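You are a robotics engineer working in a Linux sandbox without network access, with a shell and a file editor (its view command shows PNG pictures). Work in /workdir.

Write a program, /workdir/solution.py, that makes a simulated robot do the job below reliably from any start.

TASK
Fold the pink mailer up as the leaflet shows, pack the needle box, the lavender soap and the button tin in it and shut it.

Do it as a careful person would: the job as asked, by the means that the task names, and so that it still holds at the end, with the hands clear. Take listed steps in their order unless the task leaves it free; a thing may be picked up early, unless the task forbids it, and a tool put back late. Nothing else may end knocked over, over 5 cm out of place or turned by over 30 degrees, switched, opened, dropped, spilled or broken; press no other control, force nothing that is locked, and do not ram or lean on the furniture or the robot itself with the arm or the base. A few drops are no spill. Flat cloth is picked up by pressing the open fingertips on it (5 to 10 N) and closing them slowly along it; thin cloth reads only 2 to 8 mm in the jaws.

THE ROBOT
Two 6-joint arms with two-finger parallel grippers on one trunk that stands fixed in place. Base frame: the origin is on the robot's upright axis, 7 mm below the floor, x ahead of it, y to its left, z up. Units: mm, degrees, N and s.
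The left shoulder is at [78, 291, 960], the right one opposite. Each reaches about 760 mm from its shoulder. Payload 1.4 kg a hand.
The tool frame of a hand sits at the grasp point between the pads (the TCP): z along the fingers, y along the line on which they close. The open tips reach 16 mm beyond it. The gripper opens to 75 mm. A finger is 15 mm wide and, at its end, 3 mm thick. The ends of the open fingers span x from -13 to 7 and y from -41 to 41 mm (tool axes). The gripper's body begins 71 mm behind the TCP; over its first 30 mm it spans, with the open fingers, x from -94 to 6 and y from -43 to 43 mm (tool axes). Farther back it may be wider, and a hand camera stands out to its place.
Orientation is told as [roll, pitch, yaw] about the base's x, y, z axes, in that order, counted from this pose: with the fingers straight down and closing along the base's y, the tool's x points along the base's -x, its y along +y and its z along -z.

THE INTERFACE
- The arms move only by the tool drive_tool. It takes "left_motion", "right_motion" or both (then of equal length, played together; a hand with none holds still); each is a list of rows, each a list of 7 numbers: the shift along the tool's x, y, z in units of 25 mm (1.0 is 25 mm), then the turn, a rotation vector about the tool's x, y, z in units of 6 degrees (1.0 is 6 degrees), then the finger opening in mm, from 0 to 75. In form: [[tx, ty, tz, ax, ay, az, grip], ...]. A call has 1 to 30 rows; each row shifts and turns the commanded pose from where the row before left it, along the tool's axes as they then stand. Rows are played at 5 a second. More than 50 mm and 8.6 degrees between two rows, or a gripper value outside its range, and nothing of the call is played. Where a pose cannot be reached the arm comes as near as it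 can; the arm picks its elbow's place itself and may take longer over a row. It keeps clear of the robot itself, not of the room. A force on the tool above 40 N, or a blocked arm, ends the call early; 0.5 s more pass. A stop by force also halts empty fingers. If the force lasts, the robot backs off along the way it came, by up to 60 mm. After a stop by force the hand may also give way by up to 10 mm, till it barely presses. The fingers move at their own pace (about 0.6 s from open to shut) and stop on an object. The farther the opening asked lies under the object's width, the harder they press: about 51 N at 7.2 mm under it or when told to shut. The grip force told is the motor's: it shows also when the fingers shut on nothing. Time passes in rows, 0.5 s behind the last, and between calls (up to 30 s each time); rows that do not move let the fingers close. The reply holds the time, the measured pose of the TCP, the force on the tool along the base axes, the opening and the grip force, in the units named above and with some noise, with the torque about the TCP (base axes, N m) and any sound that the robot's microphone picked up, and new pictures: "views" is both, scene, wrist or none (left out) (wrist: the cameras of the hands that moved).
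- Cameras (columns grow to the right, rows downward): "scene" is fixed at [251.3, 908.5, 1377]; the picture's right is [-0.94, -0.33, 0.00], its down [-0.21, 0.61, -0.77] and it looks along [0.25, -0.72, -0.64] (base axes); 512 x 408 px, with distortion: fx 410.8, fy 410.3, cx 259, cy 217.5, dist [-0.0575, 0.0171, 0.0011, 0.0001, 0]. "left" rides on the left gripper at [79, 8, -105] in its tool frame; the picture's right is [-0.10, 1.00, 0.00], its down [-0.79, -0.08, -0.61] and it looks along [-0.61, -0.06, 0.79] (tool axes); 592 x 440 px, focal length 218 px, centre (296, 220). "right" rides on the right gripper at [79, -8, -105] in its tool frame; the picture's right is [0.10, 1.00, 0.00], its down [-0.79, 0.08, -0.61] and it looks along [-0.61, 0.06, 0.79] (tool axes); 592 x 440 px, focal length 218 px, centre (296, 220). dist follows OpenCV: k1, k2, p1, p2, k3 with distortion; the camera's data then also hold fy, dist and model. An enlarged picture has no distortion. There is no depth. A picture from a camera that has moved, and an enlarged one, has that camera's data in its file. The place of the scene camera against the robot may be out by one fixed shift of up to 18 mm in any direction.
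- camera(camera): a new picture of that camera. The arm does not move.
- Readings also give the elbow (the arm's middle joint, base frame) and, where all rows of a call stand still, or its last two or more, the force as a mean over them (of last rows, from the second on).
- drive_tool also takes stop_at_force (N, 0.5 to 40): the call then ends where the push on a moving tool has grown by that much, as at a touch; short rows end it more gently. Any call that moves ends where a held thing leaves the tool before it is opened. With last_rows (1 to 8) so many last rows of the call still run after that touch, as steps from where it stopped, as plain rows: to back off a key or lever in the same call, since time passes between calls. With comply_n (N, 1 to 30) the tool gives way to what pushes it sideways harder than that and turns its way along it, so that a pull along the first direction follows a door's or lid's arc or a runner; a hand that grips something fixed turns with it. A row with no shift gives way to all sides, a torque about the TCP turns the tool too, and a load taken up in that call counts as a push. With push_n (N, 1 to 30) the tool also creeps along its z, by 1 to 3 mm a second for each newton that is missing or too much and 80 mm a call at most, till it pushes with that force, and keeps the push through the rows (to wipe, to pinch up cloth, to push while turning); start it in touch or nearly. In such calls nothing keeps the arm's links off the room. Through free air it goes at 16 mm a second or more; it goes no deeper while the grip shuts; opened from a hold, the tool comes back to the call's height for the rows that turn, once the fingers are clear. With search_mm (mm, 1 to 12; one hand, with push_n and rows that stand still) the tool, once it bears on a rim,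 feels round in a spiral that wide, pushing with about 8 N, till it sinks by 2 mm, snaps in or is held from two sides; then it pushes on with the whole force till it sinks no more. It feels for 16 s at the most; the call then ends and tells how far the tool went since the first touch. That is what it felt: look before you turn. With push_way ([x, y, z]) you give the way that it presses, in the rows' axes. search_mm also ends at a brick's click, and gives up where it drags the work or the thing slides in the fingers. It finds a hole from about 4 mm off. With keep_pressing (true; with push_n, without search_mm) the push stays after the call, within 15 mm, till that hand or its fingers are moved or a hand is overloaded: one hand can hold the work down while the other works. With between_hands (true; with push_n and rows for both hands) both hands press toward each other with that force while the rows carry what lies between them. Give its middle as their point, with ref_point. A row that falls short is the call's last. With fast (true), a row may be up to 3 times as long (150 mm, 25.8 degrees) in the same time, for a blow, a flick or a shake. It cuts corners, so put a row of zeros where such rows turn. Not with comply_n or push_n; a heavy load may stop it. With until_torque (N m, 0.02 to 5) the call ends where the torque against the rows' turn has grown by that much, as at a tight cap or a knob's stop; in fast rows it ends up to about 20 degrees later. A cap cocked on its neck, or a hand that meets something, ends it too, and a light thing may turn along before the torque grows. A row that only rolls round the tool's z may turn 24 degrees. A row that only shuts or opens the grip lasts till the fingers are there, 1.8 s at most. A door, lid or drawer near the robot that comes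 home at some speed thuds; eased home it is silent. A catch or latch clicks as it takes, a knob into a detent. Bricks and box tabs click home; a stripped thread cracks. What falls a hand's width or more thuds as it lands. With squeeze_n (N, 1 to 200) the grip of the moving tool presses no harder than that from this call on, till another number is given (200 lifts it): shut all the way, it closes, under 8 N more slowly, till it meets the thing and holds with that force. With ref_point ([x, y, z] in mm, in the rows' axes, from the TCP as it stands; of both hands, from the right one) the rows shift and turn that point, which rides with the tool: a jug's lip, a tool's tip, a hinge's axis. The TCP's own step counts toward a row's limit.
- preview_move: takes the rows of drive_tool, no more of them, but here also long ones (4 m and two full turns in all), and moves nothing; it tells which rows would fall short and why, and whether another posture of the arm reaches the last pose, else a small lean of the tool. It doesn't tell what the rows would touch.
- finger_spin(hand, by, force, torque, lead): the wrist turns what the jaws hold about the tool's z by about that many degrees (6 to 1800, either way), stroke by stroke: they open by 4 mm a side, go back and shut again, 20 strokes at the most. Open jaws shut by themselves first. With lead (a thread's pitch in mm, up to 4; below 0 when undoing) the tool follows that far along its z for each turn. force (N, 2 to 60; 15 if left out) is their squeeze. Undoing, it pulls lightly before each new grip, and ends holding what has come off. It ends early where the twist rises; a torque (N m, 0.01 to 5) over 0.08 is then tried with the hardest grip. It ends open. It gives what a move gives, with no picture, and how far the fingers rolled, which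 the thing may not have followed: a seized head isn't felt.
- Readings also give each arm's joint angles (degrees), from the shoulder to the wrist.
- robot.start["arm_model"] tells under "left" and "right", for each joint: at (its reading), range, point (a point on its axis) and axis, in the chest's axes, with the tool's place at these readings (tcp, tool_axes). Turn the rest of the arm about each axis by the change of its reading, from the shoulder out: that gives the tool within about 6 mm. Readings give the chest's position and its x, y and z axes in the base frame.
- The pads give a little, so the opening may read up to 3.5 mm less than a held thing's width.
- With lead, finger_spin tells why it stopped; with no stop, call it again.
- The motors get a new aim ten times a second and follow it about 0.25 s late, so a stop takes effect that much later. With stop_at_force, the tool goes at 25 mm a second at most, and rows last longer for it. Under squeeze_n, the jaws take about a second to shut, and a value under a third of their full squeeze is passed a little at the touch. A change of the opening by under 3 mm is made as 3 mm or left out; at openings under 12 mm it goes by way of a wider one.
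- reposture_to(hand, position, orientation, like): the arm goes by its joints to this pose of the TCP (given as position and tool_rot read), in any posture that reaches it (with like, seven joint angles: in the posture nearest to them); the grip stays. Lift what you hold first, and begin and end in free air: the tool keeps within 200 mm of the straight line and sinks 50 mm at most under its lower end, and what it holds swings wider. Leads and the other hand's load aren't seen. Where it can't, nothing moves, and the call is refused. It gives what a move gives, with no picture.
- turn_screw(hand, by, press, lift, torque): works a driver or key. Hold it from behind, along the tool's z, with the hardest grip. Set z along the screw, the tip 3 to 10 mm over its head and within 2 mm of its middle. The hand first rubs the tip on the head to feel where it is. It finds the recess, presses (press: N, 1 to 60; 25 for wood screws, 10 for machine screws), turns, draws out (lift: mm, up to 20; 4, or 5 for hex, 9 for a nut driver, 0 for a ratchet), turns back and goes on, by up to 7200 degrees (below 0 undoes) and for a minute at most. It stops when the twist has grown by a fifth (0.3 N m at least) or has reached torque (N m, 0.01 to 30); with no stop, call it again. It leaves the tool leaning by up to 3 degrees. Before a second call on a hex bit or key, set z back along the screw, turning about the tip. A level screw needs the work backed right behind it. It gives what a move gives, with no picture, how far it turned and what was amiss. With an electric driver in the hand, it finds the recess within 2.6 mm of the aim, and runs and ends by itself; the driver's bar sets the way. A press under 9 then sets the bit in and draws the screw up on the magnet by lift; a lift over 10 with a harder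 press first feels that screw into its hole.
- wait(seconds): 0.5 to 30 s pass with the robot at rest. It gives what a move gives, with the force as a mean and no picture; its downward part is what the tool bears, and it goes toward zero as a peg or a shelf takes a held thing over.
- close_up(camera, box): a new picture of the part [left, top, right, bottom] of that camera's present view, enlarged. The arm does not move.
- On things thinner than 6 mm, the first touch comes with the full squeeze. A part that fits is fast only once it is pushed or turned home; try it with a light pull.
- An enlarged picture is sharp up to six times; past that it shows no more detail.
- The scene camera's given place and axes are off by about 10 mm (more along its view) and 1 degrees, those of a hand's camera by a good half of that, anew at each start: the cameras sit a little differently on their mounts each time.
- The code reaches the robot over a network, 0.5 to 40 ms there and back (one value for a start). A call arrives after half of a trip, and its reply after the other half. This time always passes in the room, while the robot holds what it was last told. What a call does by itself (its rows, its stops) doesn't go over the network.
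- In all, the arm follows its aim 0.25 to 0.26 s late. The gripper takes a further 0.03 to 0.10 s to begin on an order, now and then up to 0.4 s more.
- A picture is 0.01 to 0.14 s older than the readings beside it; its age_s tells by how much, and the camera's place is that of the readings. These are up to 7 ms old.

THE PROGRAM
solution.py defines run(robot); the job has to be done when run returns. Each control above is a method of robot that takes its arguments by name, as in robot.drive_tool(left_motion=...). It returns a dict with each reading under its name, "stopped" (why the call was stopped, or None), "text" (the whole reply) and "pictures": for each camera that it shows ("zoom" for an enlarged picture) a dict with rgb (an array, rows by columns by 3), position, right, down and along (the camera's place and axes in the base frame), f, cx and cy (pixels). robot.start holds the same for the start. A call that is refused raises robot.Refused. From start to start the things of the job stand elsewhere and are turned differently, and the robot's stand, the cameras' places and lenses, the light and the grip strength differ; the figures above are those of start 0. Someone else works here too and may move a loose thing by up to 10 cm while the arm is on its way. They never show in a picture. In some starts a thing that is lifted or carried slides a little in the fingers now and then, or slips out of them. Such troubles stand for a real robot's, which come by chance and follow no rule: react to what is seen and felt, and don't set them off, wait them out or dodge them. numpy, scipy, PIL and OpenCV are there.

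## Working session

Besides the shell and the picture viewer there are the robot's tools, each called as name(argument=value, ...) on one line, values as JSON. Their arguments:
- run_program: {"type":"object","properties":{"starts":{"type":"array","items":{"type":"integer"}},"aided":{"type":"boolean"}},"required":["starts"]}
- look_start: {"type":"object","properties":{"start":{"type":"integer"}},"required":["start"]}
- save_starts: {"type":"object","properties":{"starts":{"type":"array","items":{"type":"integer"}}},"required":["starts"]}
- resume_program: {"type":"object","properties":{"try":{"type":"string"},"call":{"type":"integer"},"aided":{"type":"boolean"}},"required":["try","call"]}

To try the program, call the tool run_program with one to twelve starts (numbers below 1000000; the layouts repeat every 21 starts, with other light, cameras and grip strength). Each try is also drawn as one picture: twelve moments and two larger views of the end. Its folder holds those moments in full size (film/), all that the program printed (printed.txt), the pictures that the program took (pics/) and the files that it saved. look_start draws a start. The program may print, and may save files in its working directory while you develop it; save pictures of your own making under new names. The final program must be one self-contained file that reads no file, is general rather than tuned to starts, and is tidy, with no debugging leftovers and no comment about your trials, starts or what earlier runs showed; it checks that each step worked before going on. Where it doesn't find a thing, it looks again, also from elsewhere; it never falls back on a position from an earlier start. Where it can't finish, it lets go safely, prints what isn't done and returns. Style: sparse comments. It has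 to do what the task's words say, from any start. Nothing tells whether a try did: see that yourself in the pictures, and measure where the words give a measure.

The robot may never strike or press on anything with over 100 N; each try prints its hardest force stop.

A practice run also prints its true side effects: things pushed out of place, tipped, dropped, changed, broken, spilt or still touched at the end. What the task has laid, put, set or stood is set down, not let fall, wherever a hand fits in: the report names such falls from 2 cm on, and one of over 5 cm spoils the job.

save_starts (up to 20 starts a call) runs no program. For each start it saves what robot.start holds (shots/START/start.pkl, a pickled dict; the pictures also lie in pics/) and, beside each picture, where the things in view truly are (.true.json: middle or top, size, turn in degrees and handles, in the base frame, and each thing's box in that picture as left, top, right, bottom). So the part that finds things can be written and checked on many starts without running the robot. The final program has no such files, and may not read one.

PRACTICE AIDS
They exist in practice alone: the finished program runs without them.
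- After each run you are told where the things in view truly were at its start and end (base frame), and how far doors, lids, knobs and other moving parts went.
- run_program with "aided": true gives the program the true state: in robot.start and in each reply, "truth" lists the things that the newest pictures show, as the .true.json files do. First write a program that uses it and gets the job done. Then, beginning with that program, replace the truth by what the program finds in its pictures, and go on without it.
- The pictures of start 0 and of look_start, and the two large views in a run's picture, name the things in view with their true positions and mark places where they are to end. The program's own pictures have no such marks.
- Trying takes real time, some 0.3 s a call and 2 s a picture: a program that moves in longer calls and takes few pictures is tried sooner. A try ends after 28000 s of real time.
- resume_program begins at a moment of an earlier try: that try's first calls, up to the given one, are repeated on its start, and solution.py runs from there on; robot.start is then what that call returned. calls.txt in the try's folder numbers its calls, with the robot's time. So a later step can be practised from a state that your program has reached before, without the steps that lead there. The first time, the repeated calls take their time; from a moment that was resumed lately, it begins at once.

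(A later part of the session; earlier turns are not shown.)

```bash
cd /workdir && python3 - <<'E'
exec(open('exp/ed.py').read())
W='src/60_work.py';J='src/70_job.py';S='src/55_strokes.py';M='src/30_model.py'
sub(J,'"""Fold an ear in, or half of the way where one hand does not reach all of it."""','"""Fold an ear in, or part of the way where one hand does not reach all of it."""')
sub(J,"            return [stroke(mailer, 146, 0), stroke(mailer, 98, 14)][:1 + (mailer[ear] < 25)], pins(mailer, spots, 20)",
"""            stages = [(end, toll) for end, toll in ((146, 0), (98, 14), (76, 24)) if end > 2 * mailer[ear] + 20]
            return [stroke(mailer, *stage) for stage in stages], pins(mailer, spots, 20)""")
sub(W,"        poses, odds = POSES[odds < 4.5], odds[odds < 4.5]\n","        poses, odds = (each[odds < 4.5 + self.failures] for each in (POSES, odds))\n")
sub(W,"for tried in range(30):","for tried in range(30 + 20 * self.failures):")
E
./build.sh exp/full.py; ./lg.sh 123 58 | sed -n 2,9p | cut -c1-700; grep -E 'STOP|TROUBLE' runs/123_start{58,44,63}/log.txt | grep -v 'left the tool' | cut -c1-420;  cat > /tmp/t.py <<'E'
exec(open('/workdir/exp/feas.py').read())
for s in '123_start77/304','123_start45/249':
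    H=fake_job(s)
    for _ in range(7):
        t=next(H.to_do());print('\n>>',t[0].__name__,*t[1:],end=' ')
        try: t[0](*t[1:])
        except Trouble as e: print('T',e);H.failures+=1
E
OMP_NUM_THREADS=1 python3 /tmp/t.py | tr '\n' ' ' | tr -s ' ' | sed 's/>>/\n/g'
```

```text
 calibrate 0.72 0.82|bias [-5.3 -2.8 -0.5] -0.8 [451.7 246.2 742.5] y-204.8 things [0.7 -4.4 -6 ] 1 [-0.4 -4.2 -2.1] -0 [-1.2 -4.1 1.1] -1|B [365 215 -155] 9 2|S [416 221 -191] 8 l|== 43 [435, 217] y165 |plan 10 r calibrate 0.75 0.84|bias [0.4 -4.4 1.2] -0.8 [435.4 212.6 744.2] y-195.8 things [-5.2 -3.2 -4.9] -2 [-5.1 -4.4 -1.5] -2 [-5.9 -3.7 0.5] -1
>> start_lid plan 11 r == 106 lid=14
>> start_front B [380 125 -155] 2 1|S [371 107 -163] 24 l|== 115 [401, 97] y-169 |plan 5 r ## STOP 121 stopped in row 2 (right hand): the force on the tool passed its limit at 62 N (the readings are from after the stop)|TROUBLE stopped in row 2 (right hand): the force on the tool passed its limit at 62 N (the readings are from after the stop)|== 132 [401, 98] y-169 lid=17
>> start_front plan 5 r == 150 [405, 103] y-167 front=10
>> start_front B None 1 29|plan 7 r == 169 [405, 103] y-167 front=12
>> fold_front plan 7 l == 191 [405, 101] y-166 front=87 fe-=-28 fe+=-28
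>> stand_lid plan 9 r TROUBLE row 4 (row 4: the arm would meet the other arm; short by 11.0 mm and 3.0 degrees)|== 211 lid=48 tuck=10 ~ tuck=0(10)
>> fold_back B [380 95 -125] 24 4|S [380 95 -125] 1 l|== 220 [385, 98] y-124 lid=46 ~ tuck=2(10)|plan 24 r == 239 [383, 100] y-123 front=76 back=73 lid=-32 fe-=-23 be-=-9 be+=-9 ~ tuck=4(10)
runs/123_start58/log.txt:plan 5 right    ## STOP 121 stopped in row 2 (right hand): the force on the tool passed its limit at 62 N (the readings are from after the stop); the commanded pose is now the measured one
runs/123_start58/log.txt:TROUBLE stopped in row 2 (right hand): the force on the tool passed its limit at 62 N (the readings are from after the stop); the commanded pose is now the measured one
runs/123_start58/log.txt:>> stand_lid plan 9 right TROUBLE row 4 (row 4: the arm would meet the other arm; short by 11.0 mm and 3.0 degrees)
runs/123_start44/log.txt:   ## STOP 154 stopped in row 5 (left hand): the force on the tool passed its limit at 40 N (the readings are from after the stop); the commanded pose is now the measured one
runs/123_start44/log.txt:TROUBLE stopped in row 5 (left hand): the force on the tool passed its limit at 40 N (the readings are from after the stop); the commanded pose is now the measured one
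runs/123_start63/log.txt:TROUBLE row 2 (row 2: the arm would meet the robot's body; short by 13.0 mm and 2.0 degrees)
 
 fold_ear back 1 best pose None 29 29 plan 35 right 
 fold_ear back 1 plan 23 left 
 fold_ear front -1 plan 12 left 
 fold_ear back -1 best pose [ 320 185 -105] 19 1 shift [ 320. 200. -110.] 1 left plan 21 left 
 start_side 1 best pose [ 365 260 -110] 20 2 shift [ 365. 260. -110.] 1 left plan 20 right 
 raise_side 1 best pose [410 290 -65] 14 4 shift [ 365. 305. -105.] 1 left shift [410. 290. -65.] 1 left plan 14 right 
 roll_side 1 best pose [410 185 -90] 14 1 shift [410. 185. -90.] 1 left plan 14 right 
 fold_ear back 1 plan 30 right 
 fold_ear back 1 best pose [395 185 -85] 13 2 shift [395. 200. -95.] 1 left plan 14 left 
 fold_ear front -1 plan 11 left 
 fold_ear back -1 plan 18 left 
 start_side 1 plan 10 right 
 raise_side 1 best pose [395 125 -85] 6 1 shift [395. 125. -85.] 1 left plan 6 right 
 roll_side 1 plan 14 right 
```

```bash
cd /workdir && ls && wc -l src/*.py && ls runs | tail -5
```

```text
__pycache__
bak
build.sh
exp
lg.sh
maps
mk.sh
mont.py
pics
runs
shots
solution.py
src
start0
topv.py
v
wk.sh
   145 src/10_base.py
   172 src/20_arm.py
   231 src/30_model.py
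   331 src/40_vision.py
   123 src/42_table.py
   237 src/45_plan.py
    81 src/50_survey.py
   239 src/55_strokes.py
   340 src/60_work.py
   469 src/70_job.py
  2368 total
123_start69
123_start70
123_start77
123_start78
123_start81
```

```bash
cd /workdir && cat build.sh && cat exp/walk.py && cat exp/replay.py && cat wk.sh lg.sh
```

```text
#!/bin/bash
cd /workdir; cat src/*.py exp/dbg.py > /tmp/l.py
if [ -z "$1" ]; then cat src/*.py | grep -v '# DEBUG$' > solution.py; else cat /tmp/l.py "$@" > solution.py; fi
python3 exp/chk.py
exec(open('/workdir/exp/lays.py').read())
import io
def one(n):
    o=io.StringIO();t0=time.time();notes=[]
    with contextlib.redirect_stdout(o):
        H=layout(n);H.table.tall=4*ndimage.distance_transform_edt(~ndimage.binary_opening(H.table.tall<=0,iterations=10));shifts=0
        H.arrange(lid_prying,crosswise(H.mailer),EASY-6)
        for _ in range(40):
            task=next(H.to_do(),None)
            if not task: break
            name=task[0].__name__+''.join(str(getattr(x,'name',x))[0] for x in task[1:]);k=len(o.getvalue());print('>>',name)
            try:
                task[0](*task[1:]);c=int(re.findall(r'plan (-?\d+)',o.getvalue()[k:])[-1])
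                if c>=EASY+8*(name=='tuck_in'): notes.append(f'{name}={c}')
            except Trouble as e:
                notes.append(f'{name}:{e}'.replace('the hands do not reach','NO').upper());old=H.table,H.mailer.pose
                if task[0].__name__=='pack': task[1].packed=True;continue
                G=job_at((400,20,-85));G.mailer.state[5:]=H.mailer.state[5:];adopt(G.rig)
                try: getattr(G,task[0].__name__)(*task[1:])
                except Trouble: break
                H.mailer.state[5:]=G.mailer.state[5:]
    open(f'/tmp/walk{n}.txt','w').write(o.getvalue())
    print(n,f"{H.rig.robot.robot.t:.0f}s cpu {time.time()-t0:.0f} shifts {o.getvalue().count('shift')}",*notes,flush=True)
with multiprocessing.get_context('fork').Pool(2) as P: P.map(one,[int(a) for a in sys.argv[1:]] or range(20),1)
exec(open('/workdir/exp/feas.py').read())
H=fake_job(sys.argv[1]);b=Hands.begin
def begin(H,plan):
    for arm,path in((H.rig.other(plan.arm),plan.hold or []),(plan.arm,plan.path)):
        g=0
        for p in path: g=p.get('grip',g);m=p['shape'];print(arm.side[0],m.local(p['at']).round(),'z',p['axes'][:,2]@m.axes,'x',p['axes'][:,0]@m.axes,p['q'].round(),*worst(H,arm,dict(p,grip=g)))
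    return b(H,plan)
Hands.begin=begin
d=Fake.drive_tool
def drive(s,**k):
    r=d(s,**k);a=H.rig.left if 'left_motion' in k else H.rig.right;print(callno(H)+1,a.side[0],len(k[a.side+'_motion']),end='; ');return r
Fake.drive_tool=drive
t=next(H.to_do());t[0](*t[1:]);print()
cat /tmp/walk$1.txt | tr '\n' '|' | sed 's/|>>/\n>>/g; s/  */ /g; s/\. / /g; s/\.\]/]/g; s/\[ /[/g; s/best pose/B/g; s/shift/S/g; s/ left/ l/g; s/ right/ r/g' | cut -c1-${2:-900}; echo
#!/bin/bash
# compact log: lg.sh RUN [start] [from-pattern]
for d in runs/$1_start${2:-*}; do echo "--- $d"; grep -v "^   seen\|== state\|^[0-9]* [.g]\|heard: click" $d/log.txt | sed 's/[0-9]* [.g][a-z0-9.]* [lr] -\?[0-9]*,.*//' | tr '\n' '|' | sed 's/|>>/\n>>/g; s/  */ /g; s/\. / /g; s/\.\]/]/g; s/\[ /[/g; s/best pose/B/g; s/shift/S/g; s/ left/ l/g; s/ right/ r/g; s/; the commanded pose is now the measured one//g; s/, 7[345][0-9]\]/]/g; s/| /|/g' | sed -n "/${3:-.}/,\$p"; echo; done
```

```bash
cd /workdir && ./build.sh exp/full.py && (OMP_NUM_THREADS=1 python3 exp/walk.py 0 1 2 3 4 5 6 7 8 9 10 11 12 13 14 15 16 17 18 19 20 > /tmp/walkall.txt 2>&1 &) ; cat src/70_job.py
```

```text
# ---------------------------------------------------------------- the job

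FLOOR_SPOTS = [(0, 0), (45, 0), (-45, 0), (0, -35), (70, -35), (-70, -35)]
SQUARE = vec(400, 20, -85)  # a pose in which most steps are in easy reach


def crosswise(mailer):
    """A pose in which the lid is in easy reach, too."""
    return vec(390, 80, -30) if cos(mailer.yaw) > -0.2 else vec(390, 80, -150)


def angles(start, end, step=18):
    return np.linspace(start, end, int(abs(end - start) / step) + 2)


def lid_edges():
    return [(('wing', s), (s * 100, 229.4), (s * 0.34, 0.94)) for s in (-1, 1)]


def far_pins(mailer, side):
    return pins(mailer, [(-side * u, -5) for u in (50, 65, 25)], 18)


def side_folds(side, values):
    return dict(zip(side_panels(side), values))


class Job(Hands):
    def pry(self, arm, path):
        """Feel for the table beside a flat panel, then lift the panel by its edge."""
        self.rig.move(arm, path[1], dict(push=-9 * Z, rows=4))
        path = [dict(point, at=point['at'] + (arm.tip - arm.aim[0] + 1) * Z) for point in path]
        inward = unit(path[2]['push'] * [1, 1, 0])
        self.rig.move(arm, dict(path[1], push=-2.5 * Z, rows=2), dict(at=path[1]['at'] + 8 * inward, step=3),
                      dict(push=path[2]['push'] + inward - 3.5 * Z, rows=3))
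        self.rig.move(arm, *path[2:-1], dict(rows=5))
        self.note(arm, '.top')  # DEBUG
        self.rig.move(arm, path[-1])

    def shove(self, arm, path, release):
        """Fold a crease as far as a stroke goes, dwell there and ease back by some of its points."""
        self.guide(arm, path[1:] + [dict(path[-1], rows=14)])
        self.rig.move(arm, *[dict(point, push=0 * Z, step=20) for point in path[::-1][:release + 1]])

    def bring_near(self):
        """Push the flat blank to where both hands reach it."""
        for _ in range(3):
            if self.attempt(self.arrange, lid_prying, crosswise(self.mailer), EASY - 6):
                break
        for arm in self.rig.arms:
            self.park(arm)

    def start_lid(self):
        self.pry(*self.prepare(lid_prying, crosswise(self.mailer)))
        self.look({'lid': 16})

    def start_front(self):
        def recipe(mailer):
            shapes = [mailer] + [mailer.tipped(angle).folded({'front': angle, 'back': 8}) for angle in angles(0, 55)]
            return ([shoving(shapes, edge, 1, step=20, reach=34) for edge in lid_edges()],
                    pins(mailer, [(u, -108) for u in (30, -30, 70, -70)]))

        self.shove(*self.prepare(recipe, crosswise(self.mailer), 16), 9)
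        self.look({'front': 18})

    def fold_front(self):
        def recipe(mailer):
            shapes = [mailer.folded({'front': angle}) for angle in angles(mailer['front'], 161)]
            return ([shoving(shapes[:-3], ('front', (u, -129.3), (0, -1)), 4) + poking(shapes[-4:], 'front', (u, -114), 4)[2:]
                     for u in (-28, 28)], pins(mailer, [(u, 26) for u in (0, 30, -30)], 27))

        self.shove(*self.prepare(recipe, crosswise(self.mailer), 24), 4)
        self.look({'front': 84})

    def stand_lid(self):
        """Take the lid by its tuck flap and bend it up, so that it stays high enough to be taken by a wing."""
        def recipe(mailer):
            back, lid = mailer['back'], mailer['lid']
            folds = [*np.linspace((lid, max(48 - back - lid, 0)), (117 - back, -15), 6), (117 - back, -15), (64 - back, 0)]
            shapes = [mailer.folded({'lid': lid, 'tuck': tuck}) for lid, tuck in folds]
            return ([leading(shapes, ('tuck', (s * 55, 284), (s * 0.3, 1)), steady=100, ease=45, first=mailer) for s in (-1, 1)],
                    pins(mailer, FLOOR_SPOTS, 24))

        arm, path = self.prepare(recipe, crosswise(self.mailer), 20)
        self.guide(arm, path[1:], squeeze_n=30)
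        self.look({'lid': 50 - self.mailer['back'] / 2, 'tuck': 0})

    def fold_back(self):
        """Take the lid by a wing and press the back wall right down with it, which also bends the lid aside."""
        def recipe(mailer):
            backs = [*np.linspace(mailer['back'], 151, 7), 151, 125, 95]
            slants = np.interp(range(10), [0, 1, 6, 9], [mailer['back'] + mailer['lid'], 76, 66, 58])
            shapes = [mailer.folded(dict(back=back, lid=slant - back, front=62)) for back, slant in zip(backs, slants)]
            strokes = [leading(shapes, (('wing', s), (s * 108, 203), (s * 0.6, 0.8))) for s in (-1, 1)]
            for points in strokes:
                for point, shape, force in zip(points[2:], shapes, (0, 3, 4, 5, 6, 7, 8, 8, 0, 0)):
                    point['push'] = force * shape.on('back', 0, 0)[1][:, 2]
                points[9]['rows'] = 14
            return strokes, pins(shapes[0], [(u, -28) for u in (0, 45, -45)], 27)

        arm, path = self.prepare(recipe, vec(400, 60, -112))
        self.guide(arm, path[1:10], squeeze_n=40)
        self.rig.move(arm, *path[10:])
        self.look({'back': 72, 'lid': -35})

    def fold_ear(self, wall, side):
        """Fold an ear in, or part of the way where one hand does not reach all of it."""
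        def stroke(mailer, end, toll):
            first, *onward = angles(max(mailer[ear] + 5, 26), end, 25)
            folds = [(first, mailer[wall]), *[(angle, 86) for angle in (*onward, end)], (0.82 * end, 88), (0.63 * end, 93)]
            shapes = [mailer.folded(dict(zip((ear, wall), fold))) for fold in folds]
            points = leading(shapes, (ear, (side * 130, v * 100), (side * 0.6, v)), 32, 36, steady=6, ease=50, first=mailer)
            points[-5].update(rows=12, toll=toll)
            return points

        def recipe(mailer):
            spots = [(-side * u, w) for u, w in ((40, 0), (65, 0), (15, 0), (70, 30), (70, -30), (130, 0), (-150, 0), (-215, -10))]
            stages = [(end, toll) for end, toll in ((146, 0), (98, 14), (76, 24)) if end > 2 * mailer[ear] + 20]
            return [stroke(mailer, *stage) for stage in stages], pins(mailer, spots, 20)

        ear, v = (wall + ' ear', side), 1 if wall == 'back' else -1
        arm, path = self.prepare(recipe, SQUARE, 30)
        self.guide(arm, path[1:], squeeze_n=8)
        self.look({ear: 0.86 * path[-1]['shape'][ear], wall: 79 - 5 * v})

    def start_side(self, side):
        def recipe(mailer):
            shapes = [mailer.folded(side_folds(side, (0, angle, 0))) for angle in (0, 2, 18, 36, 54, 72)]
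            return ([prying(shapes, (('inner', side), (side * 251, 0), (side, 0)), 9)],
                    pins(mailer, [(side * u, -15) for u in (0, 50, -50)], 26))

        self.pry(*self.prepare(recipe, SQUARE, 22))
        self.look({('inner', side): 27})

    def raise_side(self, side):
        """Take a side by its inner wall and bend first that crease and then the outer wall's."""
        def recipe(mailer):
            outer, top, inner = (mailer[crease] for crease in side_panels(side)[:3])
            folds = [*np.linspace((outer, top, max(inner, 56 - outer - top)), (1, 10, 98), 4),
                     *np.linspace((29, 8, 73), (84, 3, 24), 3), (52, 5, 58)]
            points = leading([mailer.folded(side_folds(side, values)) for values in folds],
                             (('inner', side), (side * 226, -18), (side, -0.4)), steady=100, ease=45, first=mailer)
            for point, (inward, down, rows) in zip(points[4:], ((0, 3, 1), (0, 6, 10), (0, 1, 1), (2, 0, 1), (6, 0, 12), (0, 0, 3))):
                point.update(push=mailer.way(-side * inward, 0, -down), rows=rows)
            outside = ridge_pins(mailer, [-side]) if mailer.rolled(-side) else pins(mailer, [(-side * 130, 0)], 24)
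            return [points], pins(mailer, [(-side * u, -5) for u in (65, 40)], 24) + outside

        arm, path = self.prepare(recipe, SQUARE, 24)
        self.guide(arm, path[1:], squeeze_n=40)
        self.look(side_folds(side, (46, 4, 54)))

    def open_side(self, side):
        """Unroll a side that has not caught, so that it clears the ears again."""
        arm, path = self.prepare(lambda mailer: ([unrolling(mailer, side)], far_pins(mailer, side)), SQUARE)
        self.guide(arm, path[1:])
        self.look(side_folds(side, (34, 22, 50)))

    def roll_side(self, side):
        def recipe(mailer):
            points = [straddling(mailer.folded(side_folds(side, values)), side, *more) for values, *more in (
                ((62, 10, 66), 18, 12, 43, 28, 1), ((76, 10, 72), 21, 2, 44, 32, 2), ((88, 10, 80), 21, 0, 45, 36, 3),
                ((89, 12, 96), 21, 0, 45, 38, 1), ((90, 12, 116), 24, 0, 46, 38, 4), ((90, 13, 121), 36, 0, 56, 38, 4),
                ((90, 15, 123), 50, 0, 68, 38, 3))]
            first = dict(points[0], at=points[0]['at'] + mailer.way(75 * side, 0, -8), shape=mailer, push=0 * Z, touch=[])
            holds = far_pins(mailer, side) if second else [dict(clasp(mailer, 'front', -side), then=clasp(mailer, 'back', -side))]
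            return [[first, *points, palming(mailer.folded(side_folds(side, (90, 60, 120))), side, 26)]], holds

        second = self.mailer.rolled(-side)
        arm, path = self.prepare(recipe, vec(410, 40, -88), 26)
        sprung, self.mailer = self.mailer.folded(side_folds(side, (52, 36, 74))), path[4]['shape']
        try:
            self.go_down(arm, *path[1:5])
            if not second:
                self.ease('front')
                self.change_clasp('back', -side)
            for point in path[5:-1]:
                self.go_down(arm, point)
            self.press_home(arm, path[-1], None if second else -side)
        finally:
            self.mailer = sprung
            self.rig.move(arm, dict(push=arm.push / 2, rows=2), dict(grip=min(arm.width + 16, 75), rows=4), dict(push=0 * Z, rows=3),
                          dict(at=vec(*arm.aim[0][:2], self.table.height + 100), spot=0 * Z, step=15))
        self.look(path[-1]['shape'].latched())

    def go_down(self, arm, *path, squeeze=7):
        self.rig.move(arm, *path, squeeze_n=squeeze)
        self.note(arm, '.down')  # DEBUG
        aside, _, above = (arm.tip - arm.aim[0]) @ self.mailer.axes
        if abs(aside) > 22 or above > 16:
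            raise Trouble('an inner wall does not go down')

    def change_clasp(self, wall, side):
        self.mailer = self.mailer.folded({'front': 87, 'back': 83 if wall == 'front' else self.mailer['back']})
        self.change_hold(clasp(self.mailer, wall, side))

    def ease(self, wall):
        """Turn the clasped wall back from its stop: there it would stand under the side's top."""
        v, (tip, _), (_, axes) = 1 if wall == 'back' else -1, self.holder.aim, self.holder.pose
        crease, back = self.mailer.at(0, v * HALF_DEPTH, 0), turn(self.mailer.way(-v * 5, 0))
        self.rig.move(self.holder, dict(push=-4 * Z, rows=2), dict(at=crease + back @ (tip - crease), axes=back @ axes, rows=3))
        self.note(self.holder, '.ease')  # DEBUG

    def bear_down(self, arm, palm, force):
        """Press with the palm till the motors feel about some force."""
        for _ in range(6):
            more = np.clip(force - np.linalg.norm(arm.felt), -12, 12)
            if abs(more) > 1.5:
                self.rig.move(arm, dict(palm, push=arm.push - 0.7 * more * Z, spot=PALM_EDGE, grip=arm.grip, rows=2))

    def press_tabs(self, arm, palm, width):
        """Close the fingers just so far that a side's tabs stand over their slots, for a clamped side cannot sink; press it."""
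        self.rig.move(arm, dict(at=palm['at'] + 14 * Z, push=0 * Z, rows=4))
        asked = width + 0.2
        for _ in range(6):
            self.rig.move(arm, dict(grip=palm['grip'], rows=3), dict(grip=asked, rows=4))
            self.note(arm, f'.a{asked:.1f}')  # DEBUG
            if abs(arm.width - width) < 0.31:
                break
            asked += np.clip(0.5 * (width - arm.width), -1, 1)
        self.bear_down(arm, palm, 32)
        self.note(arm, '.hard')  # DEBUG
        self.rig.move(arm, dict(grip=palm['grip'], rows=6))
        self.note(arm, '.open')  # DEBUG

    def press_home(self, arm, palm, open_side):
        """Press a side till it clicks; an open side's ears set the walls upright meanwhile."""
        home = self.rig.clicks + 2
        if open_side:
            self.ease('back')
        self.go_down(arm, dict(palm, push=-11 * Z, grip=arm.grip), dict(grip=palm['grip'], rows=7), squeeze=30)
        self.bear_down(arm, palm, 22)
        for wall, width in zip((None, None, None, 'front', None, 'back', None), (9.7, 9.4, 10, 9.7, 9.2, 9.7, 9.2)):
            if open_side and wall:
                self.bear_down(arm, palm, 16)
                self.change_clasp(wall, open_side)
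                self.ease(wall)
            with contextlib.suppress(Trouble):
                self.press_tabs(arm, palm, width)
            if self.rig.clicks >= home:
                return

    def find(self, thing):
        """Look for a thing where it was last, then in the mailer and farther afield."""
        around = [thing.middle + 140 * heading(angle) for angle in (125, -125, 0)]
        for place, slant in (thing.middle, 0.5), (self.mailer.centre, 0.3), *zip(around, (0.5, 0.9, 0.5)):
            if locate(thing, self.watch(place, slant)[:2], 150 + 1.5 * np.linalg.norm(place - thing.middle)):
                return
        raise Trouble(f'the {thing.name} is not to be seen')

    def take_aim(self, arm, thing, over, grasp, *onward):
        """Look at a thing from close above; returns the path set right for it, if that path still does."""
        thing.middle, yaw = grasp['at'] + 5 * Z, thing.yaw
        self.snap(arm, 'over')  # DEBUG
        if not locate(thing, [self.rig.view(arm)], 30):
            raise Trouble(f'the {thing.name} is not where it was')
        print('  off', (thing.middle - grasp['at'] - 5 * Z).round(), round(thing.yaw - yaw), end=' ')  # DEBUG
        points = [dict(over, options=over['axes'][None], wish=lambda _: 0), dict(grasp, at=thing.middle + 18 * Z),
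                  dict(grasp, at=thing.middle - 5 * Z, steady=200), *onward]
        return self.planner.stroke(arm, points)[1] if thing.round or abs(sin(thing.yaw - yaw)) < 0.15 else None

    def put_in(self, arm, thing, over, near, grasp, above, down):
        self.rig.move(arm, near, grasp)
        self.rig.settle(arm)
        self.rig.move(arm, dict(grip=0, rows=7), dict(over, grip=0), squeeze_n=20)
        self.snap(arm, 'held', thing)  # DEBUG
        self.carry(arm, thing, above)
        self.set_down(arm, thing, above, down, above['axes'] @ grasp['axes'].T)

    def carry(self, arm, thing, point):
        """Take a thing to a point; if there is no way, it is set down where it has got to."""
        for _ in range(4):
            thing.middle = vec(*arm.tip[:2], self.table.height + 12)
            if abs(arm.width + 1.5 - thing.size[1]) > 5:
                raise Trouble(f'the {thing.name} is not in the fingers')
            if np.linalg.norm(arm.aim[0] - point['at']) < 1:
                return
            arm.load = thing.size[0] / 2 + 8
            with contextlib.suppress(Trouble):
                self.approach(arm, dict(point, grip=0))
            arm.load = 0
        self.rig.move(arm, dict(at=thing.middle - 8 * Z, step=5), stop_at_force=10)
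        raise Trouble(f'there is no way for the {thing.name}')

    def set_down(self, arm, thing, above, down, turned):
        """Set a thing into its slot, as the hand's own camera sees both."""
        self.snap(arm, 'above', thing)  # DEBUG
        view, across = self.rig.view(arm), above['axes'][:, 1]
        thing.middle = due = arm.tip + 5 * turned[:, 2]
        locate(thing, [view], 30, turned)
        slip = np.cross(across, np.cross(thing.middle - due, across))
        drift = fitted([view], self.mailer, [1.5] * len(CREASES)).at(*thing.slot) - self.mailer.at(*thing.slot)
        print('slip', (slip @ self.mailer.axes).round(), 'drift', (drift @ self.mailer.axes).round(), end=' ')  # DEBUG
        down = dict(down, at=down['at'] + (np.clip(drift, -7, 7) - slip) * [1, 1, 0])
        self.rig.move(arm, dict(down, at=0.75 * down['at'] + 0.25 * above['at'], grip=0))
        self.rig.settle(arm)
        self.rig.move(arm, dict(down, grip=0, step=6), dict(rows=2), dict(down, rows=4))
        self.rig.move(arm, dict(at=above['at'], step=14))
        self.snap(arm, 'after', thing)  # DEBUG
        thing.middle = self.mailer.at(*thing.slot)
        if not outlines_of(thing, self.rig.view(arm), 30):
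            raise Trouble(f'the {thing.name} is not seen in the mailer')

    def pack(self, thing):
        def recipe(mailer):
            return [carrying(mailer, thing, yaw, mailer.yaw + flip + 90 * (not thing.round))
                    for yaw in (range(0, 180, 30) if thing.round else [thing.yaw]) for flip in (0, 180)], ()

        self.find(thing)
        for _ in range(2):
            if not self.mailer.contains(thing.middle):
                arm, path = self.prepare(recipe, [(400, -20, -90), (380, 250, -70)], 17)
                if path := self.take_aim(arm, thing, *path):
                    self.put_in(arm, thing, *path)
        thing.packed = self.mailer.contains(thing.middle)
        self.look()

    def fold_tuck(self):
        def recipe(mailer):
            shapes = [mailer.folded({'tuck': angle}) for angle in (*angles(mailer['tuck'], 115, 25), 115, 85)]
            return ([leading(shapes, ('tuck', (s * 64, 286), (s, 0.5)), ease=40) for s in (-1, 1)],
                    ridge_pins(mailer) + wall_grips(mailer, (-1, 1)))

        arm, path = self.prepare(recipe, vec(430, 40, -105))
        self.guide(arm, path[1:], squeeze_n=50)
        self.look({'tuck': 58})

    def start_wing(self, side):
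        def recipe(mailer):
            shapes = [mailer.folded({wing: angle}) for angle in (*angles(mailer[wing], 98, 25), 98, 70)]
            return [leading(shapes, (wing, (side * 134, 197), (side, 0.4)), 36, steady=100, ease=45)], wall_grips(mailer, [-side])

        wing = 'wing', side
        arm, path = self.prepare(recipe, vec(420, 20 + side * 40, -89 - side * 17))
        self.guide(arm, path[1:], squeeze_n=30)
        self.look({wing: 50})

    def fold_wing(self, side):
        arm, path = self.prepare(lambda mailer: ([forking(mailer, side)], wall_grips(mailer, [-side])),
                                 vec(420, 20 + side * 40, -89 - side * 17))
        self.guide(arm, path[1:], squeeze_n=30)
        self.look({('wing', side): 91})

    def raise_lid(self):
        def recipe(mailer):
            shapes = [mailer.folded({'lid': angle}) for angle in angles(mailer['lid'], 22, 14)]
            return [shoving(shapes, ('lid', (s * 87, 222), (s, 0)), 2.5, reach=34) for s in (-1, 1)], ridge_pins(mailer)

        self.arrange(lambda mailer: lid_tucking(mailer.folded({'lid': 6})), SQUARE, 40)
        self.shove(*self.prepare(recipe, SQUARE, 45), 2)
        self.look({'lid': 6})

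    def tuck_in(self):
        arm, path = self.prepare(lid_tucking, SQUARE, HARD)
        self.guide(arm, path[1:-2], squeeze_n=30)
        self.let_go()
        self.guide(arm, path[-2:])
        self.rig.move(arm, dict(push=0 * Z, rows=3), dict(at=arm.aim[0] - 70 * arm.aim[1][:, 2]))
        self.look({'lid': 88, 'tuck': 92})
        if self.mailer['lid'] >= 72:
            self.press_lid()

    def press_lid(self):
        """Press the lid's front home, and feel how high it then lies against the lid's back."""
        def recipe(mailer):
            shapes = [mailer.folded({'lid': angle, 'tuck': 180 - angle}) for angle in angles(min(mailer['lid'], 85), 90)]
            front, back = poking(shapes, 'lid', (0, 220), 6), poking(shapes[-1:] * 2, 'lid', (0, 145), 6)
            return [[dict(point, wish=upright, steady=900) for point in (*front, front[0], *back, back[0])]], ()

        arm, path = self.prepare(recipe, SQUARE)
        self.guide(arm, path[1:-5] + [dict(push=-min(11 + 4 * self.failures, 21) * Z, rows=8)])
        again = [dict(push=-4 * unit(arm.push), rows=4), dict(push=arm.push, rows=6)] * min(self.failures, 3)
        self.rig.move(arm, *again, dict(push=0 * Z, rows=3), dict(path[-6], rows=3))
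        front = arm.tip[2]
        self.rig.move(arm, dict(push=0 * Z), *path[-5:-2], dict(path[-2], rows=3))
        felt = 90 - np.degrees((front - arm.tip[2]) / 75)
        print('felt', round(felt, 1), end=' ')  # DEBUG
        self.rig.move(arm, dict(push=0 * Z), path[-1])
        self.look({'lid': felt, 'tuck': 180 - felt})
        if self.mailer['lid'] > 81:
            self.mailer['lid'] = felt

    def to_do(self):
        """The steps that the mailer's present state calls for, the most urgent first."""
        mailer = self.mailer
        if not (mailer.rolled(1) or mailer.rolled(-1)):
            if mailer['back'] < 25 and mailer['back'] + mailer['lid'] < 9:
                yield self.start_lid,
            if mailer['front'] < 11:
                yield self.start_front,
            if mailer['front'] < (74 if mailer['back'] < 25 else 62):
                yield self.fold_front,
            if mailer['back'] < 54:
                yield self.stand_lid if mailer['back'] + mailer['lid'] < 38 else self.fold_back,
        for side, wall in itertools.product((1, -1), ('front', 'back')):
            if mailer[wall + ' ear', side] < 60:
                yield self.fold_ear, wall, side
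        for side in 1, -1:
            if sum(mailer[crease] for crease in side_panels(side)[:3]) < 15:
                yield self.start_side, side
            if not mailer.rolled(side):
                if mailer['top', side] + mailer['inner', side] > 95:
                    yield self.open_side, side
                yield self.raise_side if min(mailer['outer', side] + 8, mailer['top', side] + mailer['inner', side]) < 40 else self.roll_side, side
        for thing in self.table.things:
            if not thing.packed:
                yield self.pack, thing
        if mailer['tuck'] < 42:
            yield self.fold_tuck,
        for side in 1, -1:
            if mailer['wing', side] < 80:
                yield self.start_wing if mailer['wing', side] < 35 else self.fold_wing, side
        if mailer['lid'] < 87:
            yield self.raise_lid if mailer['lid'] < -8 else self.tuck_in if mailer['lid'] < 72 else self.press_lid,

    def undone(self):
        return (['folding the mailer up'] * (not (self.mailer.rolled(1) and self.mailer.rolled(-1)))
                + [f'packing the {thing.name}' for thing in self.table.things if not thing.packed] + ['shutting the mailer'])

    def work(self):
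        attempts = collections.Counter()
        while task := next(self.to_do(), None):
            self.failures = attempts[task]
            self.planner.caution *= bool(self.failures)
            attempts[task] += 1
            if self.failures > 5:
                raise Trouble(f'{task[0].__name__} keeps failing')
            print('>>', task[0].__name__, *[getattr(x, 'name', x) for x in task[1:]], end=' ')  # DEBUG
            self.attempt(*task)


def lid_prying(mailer):
    shapes = [mailer.folded({'lid': angle}) for angle in (0, 1, 16, 32, 48)]
    return [prying(shapes, ('tuck', (u, 307.5), (0, 1)), 8.5) for u in (-40, 40)], pins(mailer, FLOOR_SPOTS, 26)


def lid_tucking(mailer):
    lid, tuck = mailer['lid'], mailer['tuck']
    points = [tucking(mailer, max(lid, least), angle, force=force) for least, angle, force in (
        (11, 76, 2), (14, 92, 3), (18, 108, 3), (24, 120, 3), (36, 123, 3), (46, 125, 3), (55, 125, 3), (63, 122, 3))]
    return [[tucking(mailer, lid, tuck, 22), tucking(mailer, lid, tuck), *points,
             *[lowering(mailer, *values) for values in ((65, 14, 68), (78, 8, 75), (90, 8, 75))]]], ridge_pins(mailer)


def set_up(rig, count, blank=None):
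    """Survey the place round the flat blank with some pictures from each hand; returns the job."""
    for _ in range(3):
        try:
            return Job(rig, *survey(rig, blank or discover(rig), things_to_pack(), count))
        except Trouble as trouble:
            blank, last = None, trouble
            print('TROUBLE', trouble)  # DEBUG
    raise last


def run(robot):
    rig, job = Rig(robot), None
    try:
        job = set_up(rig, 4)
        job.note_survey()  # DEBUG
        job.bring_near()
        job = set_up(rig, 9, job.mailer)
        job.note_survey()  # DEBUG
        job.work()
        print('The mailer is folded, packed and shut.')
    except (Trouble, robot.Refused) as trouble:
        print(f'Stopped: {trouble}. Not done:', ', '.join(job.undone()) if job else 'the whole job')
    if job:
        job.finish()
```

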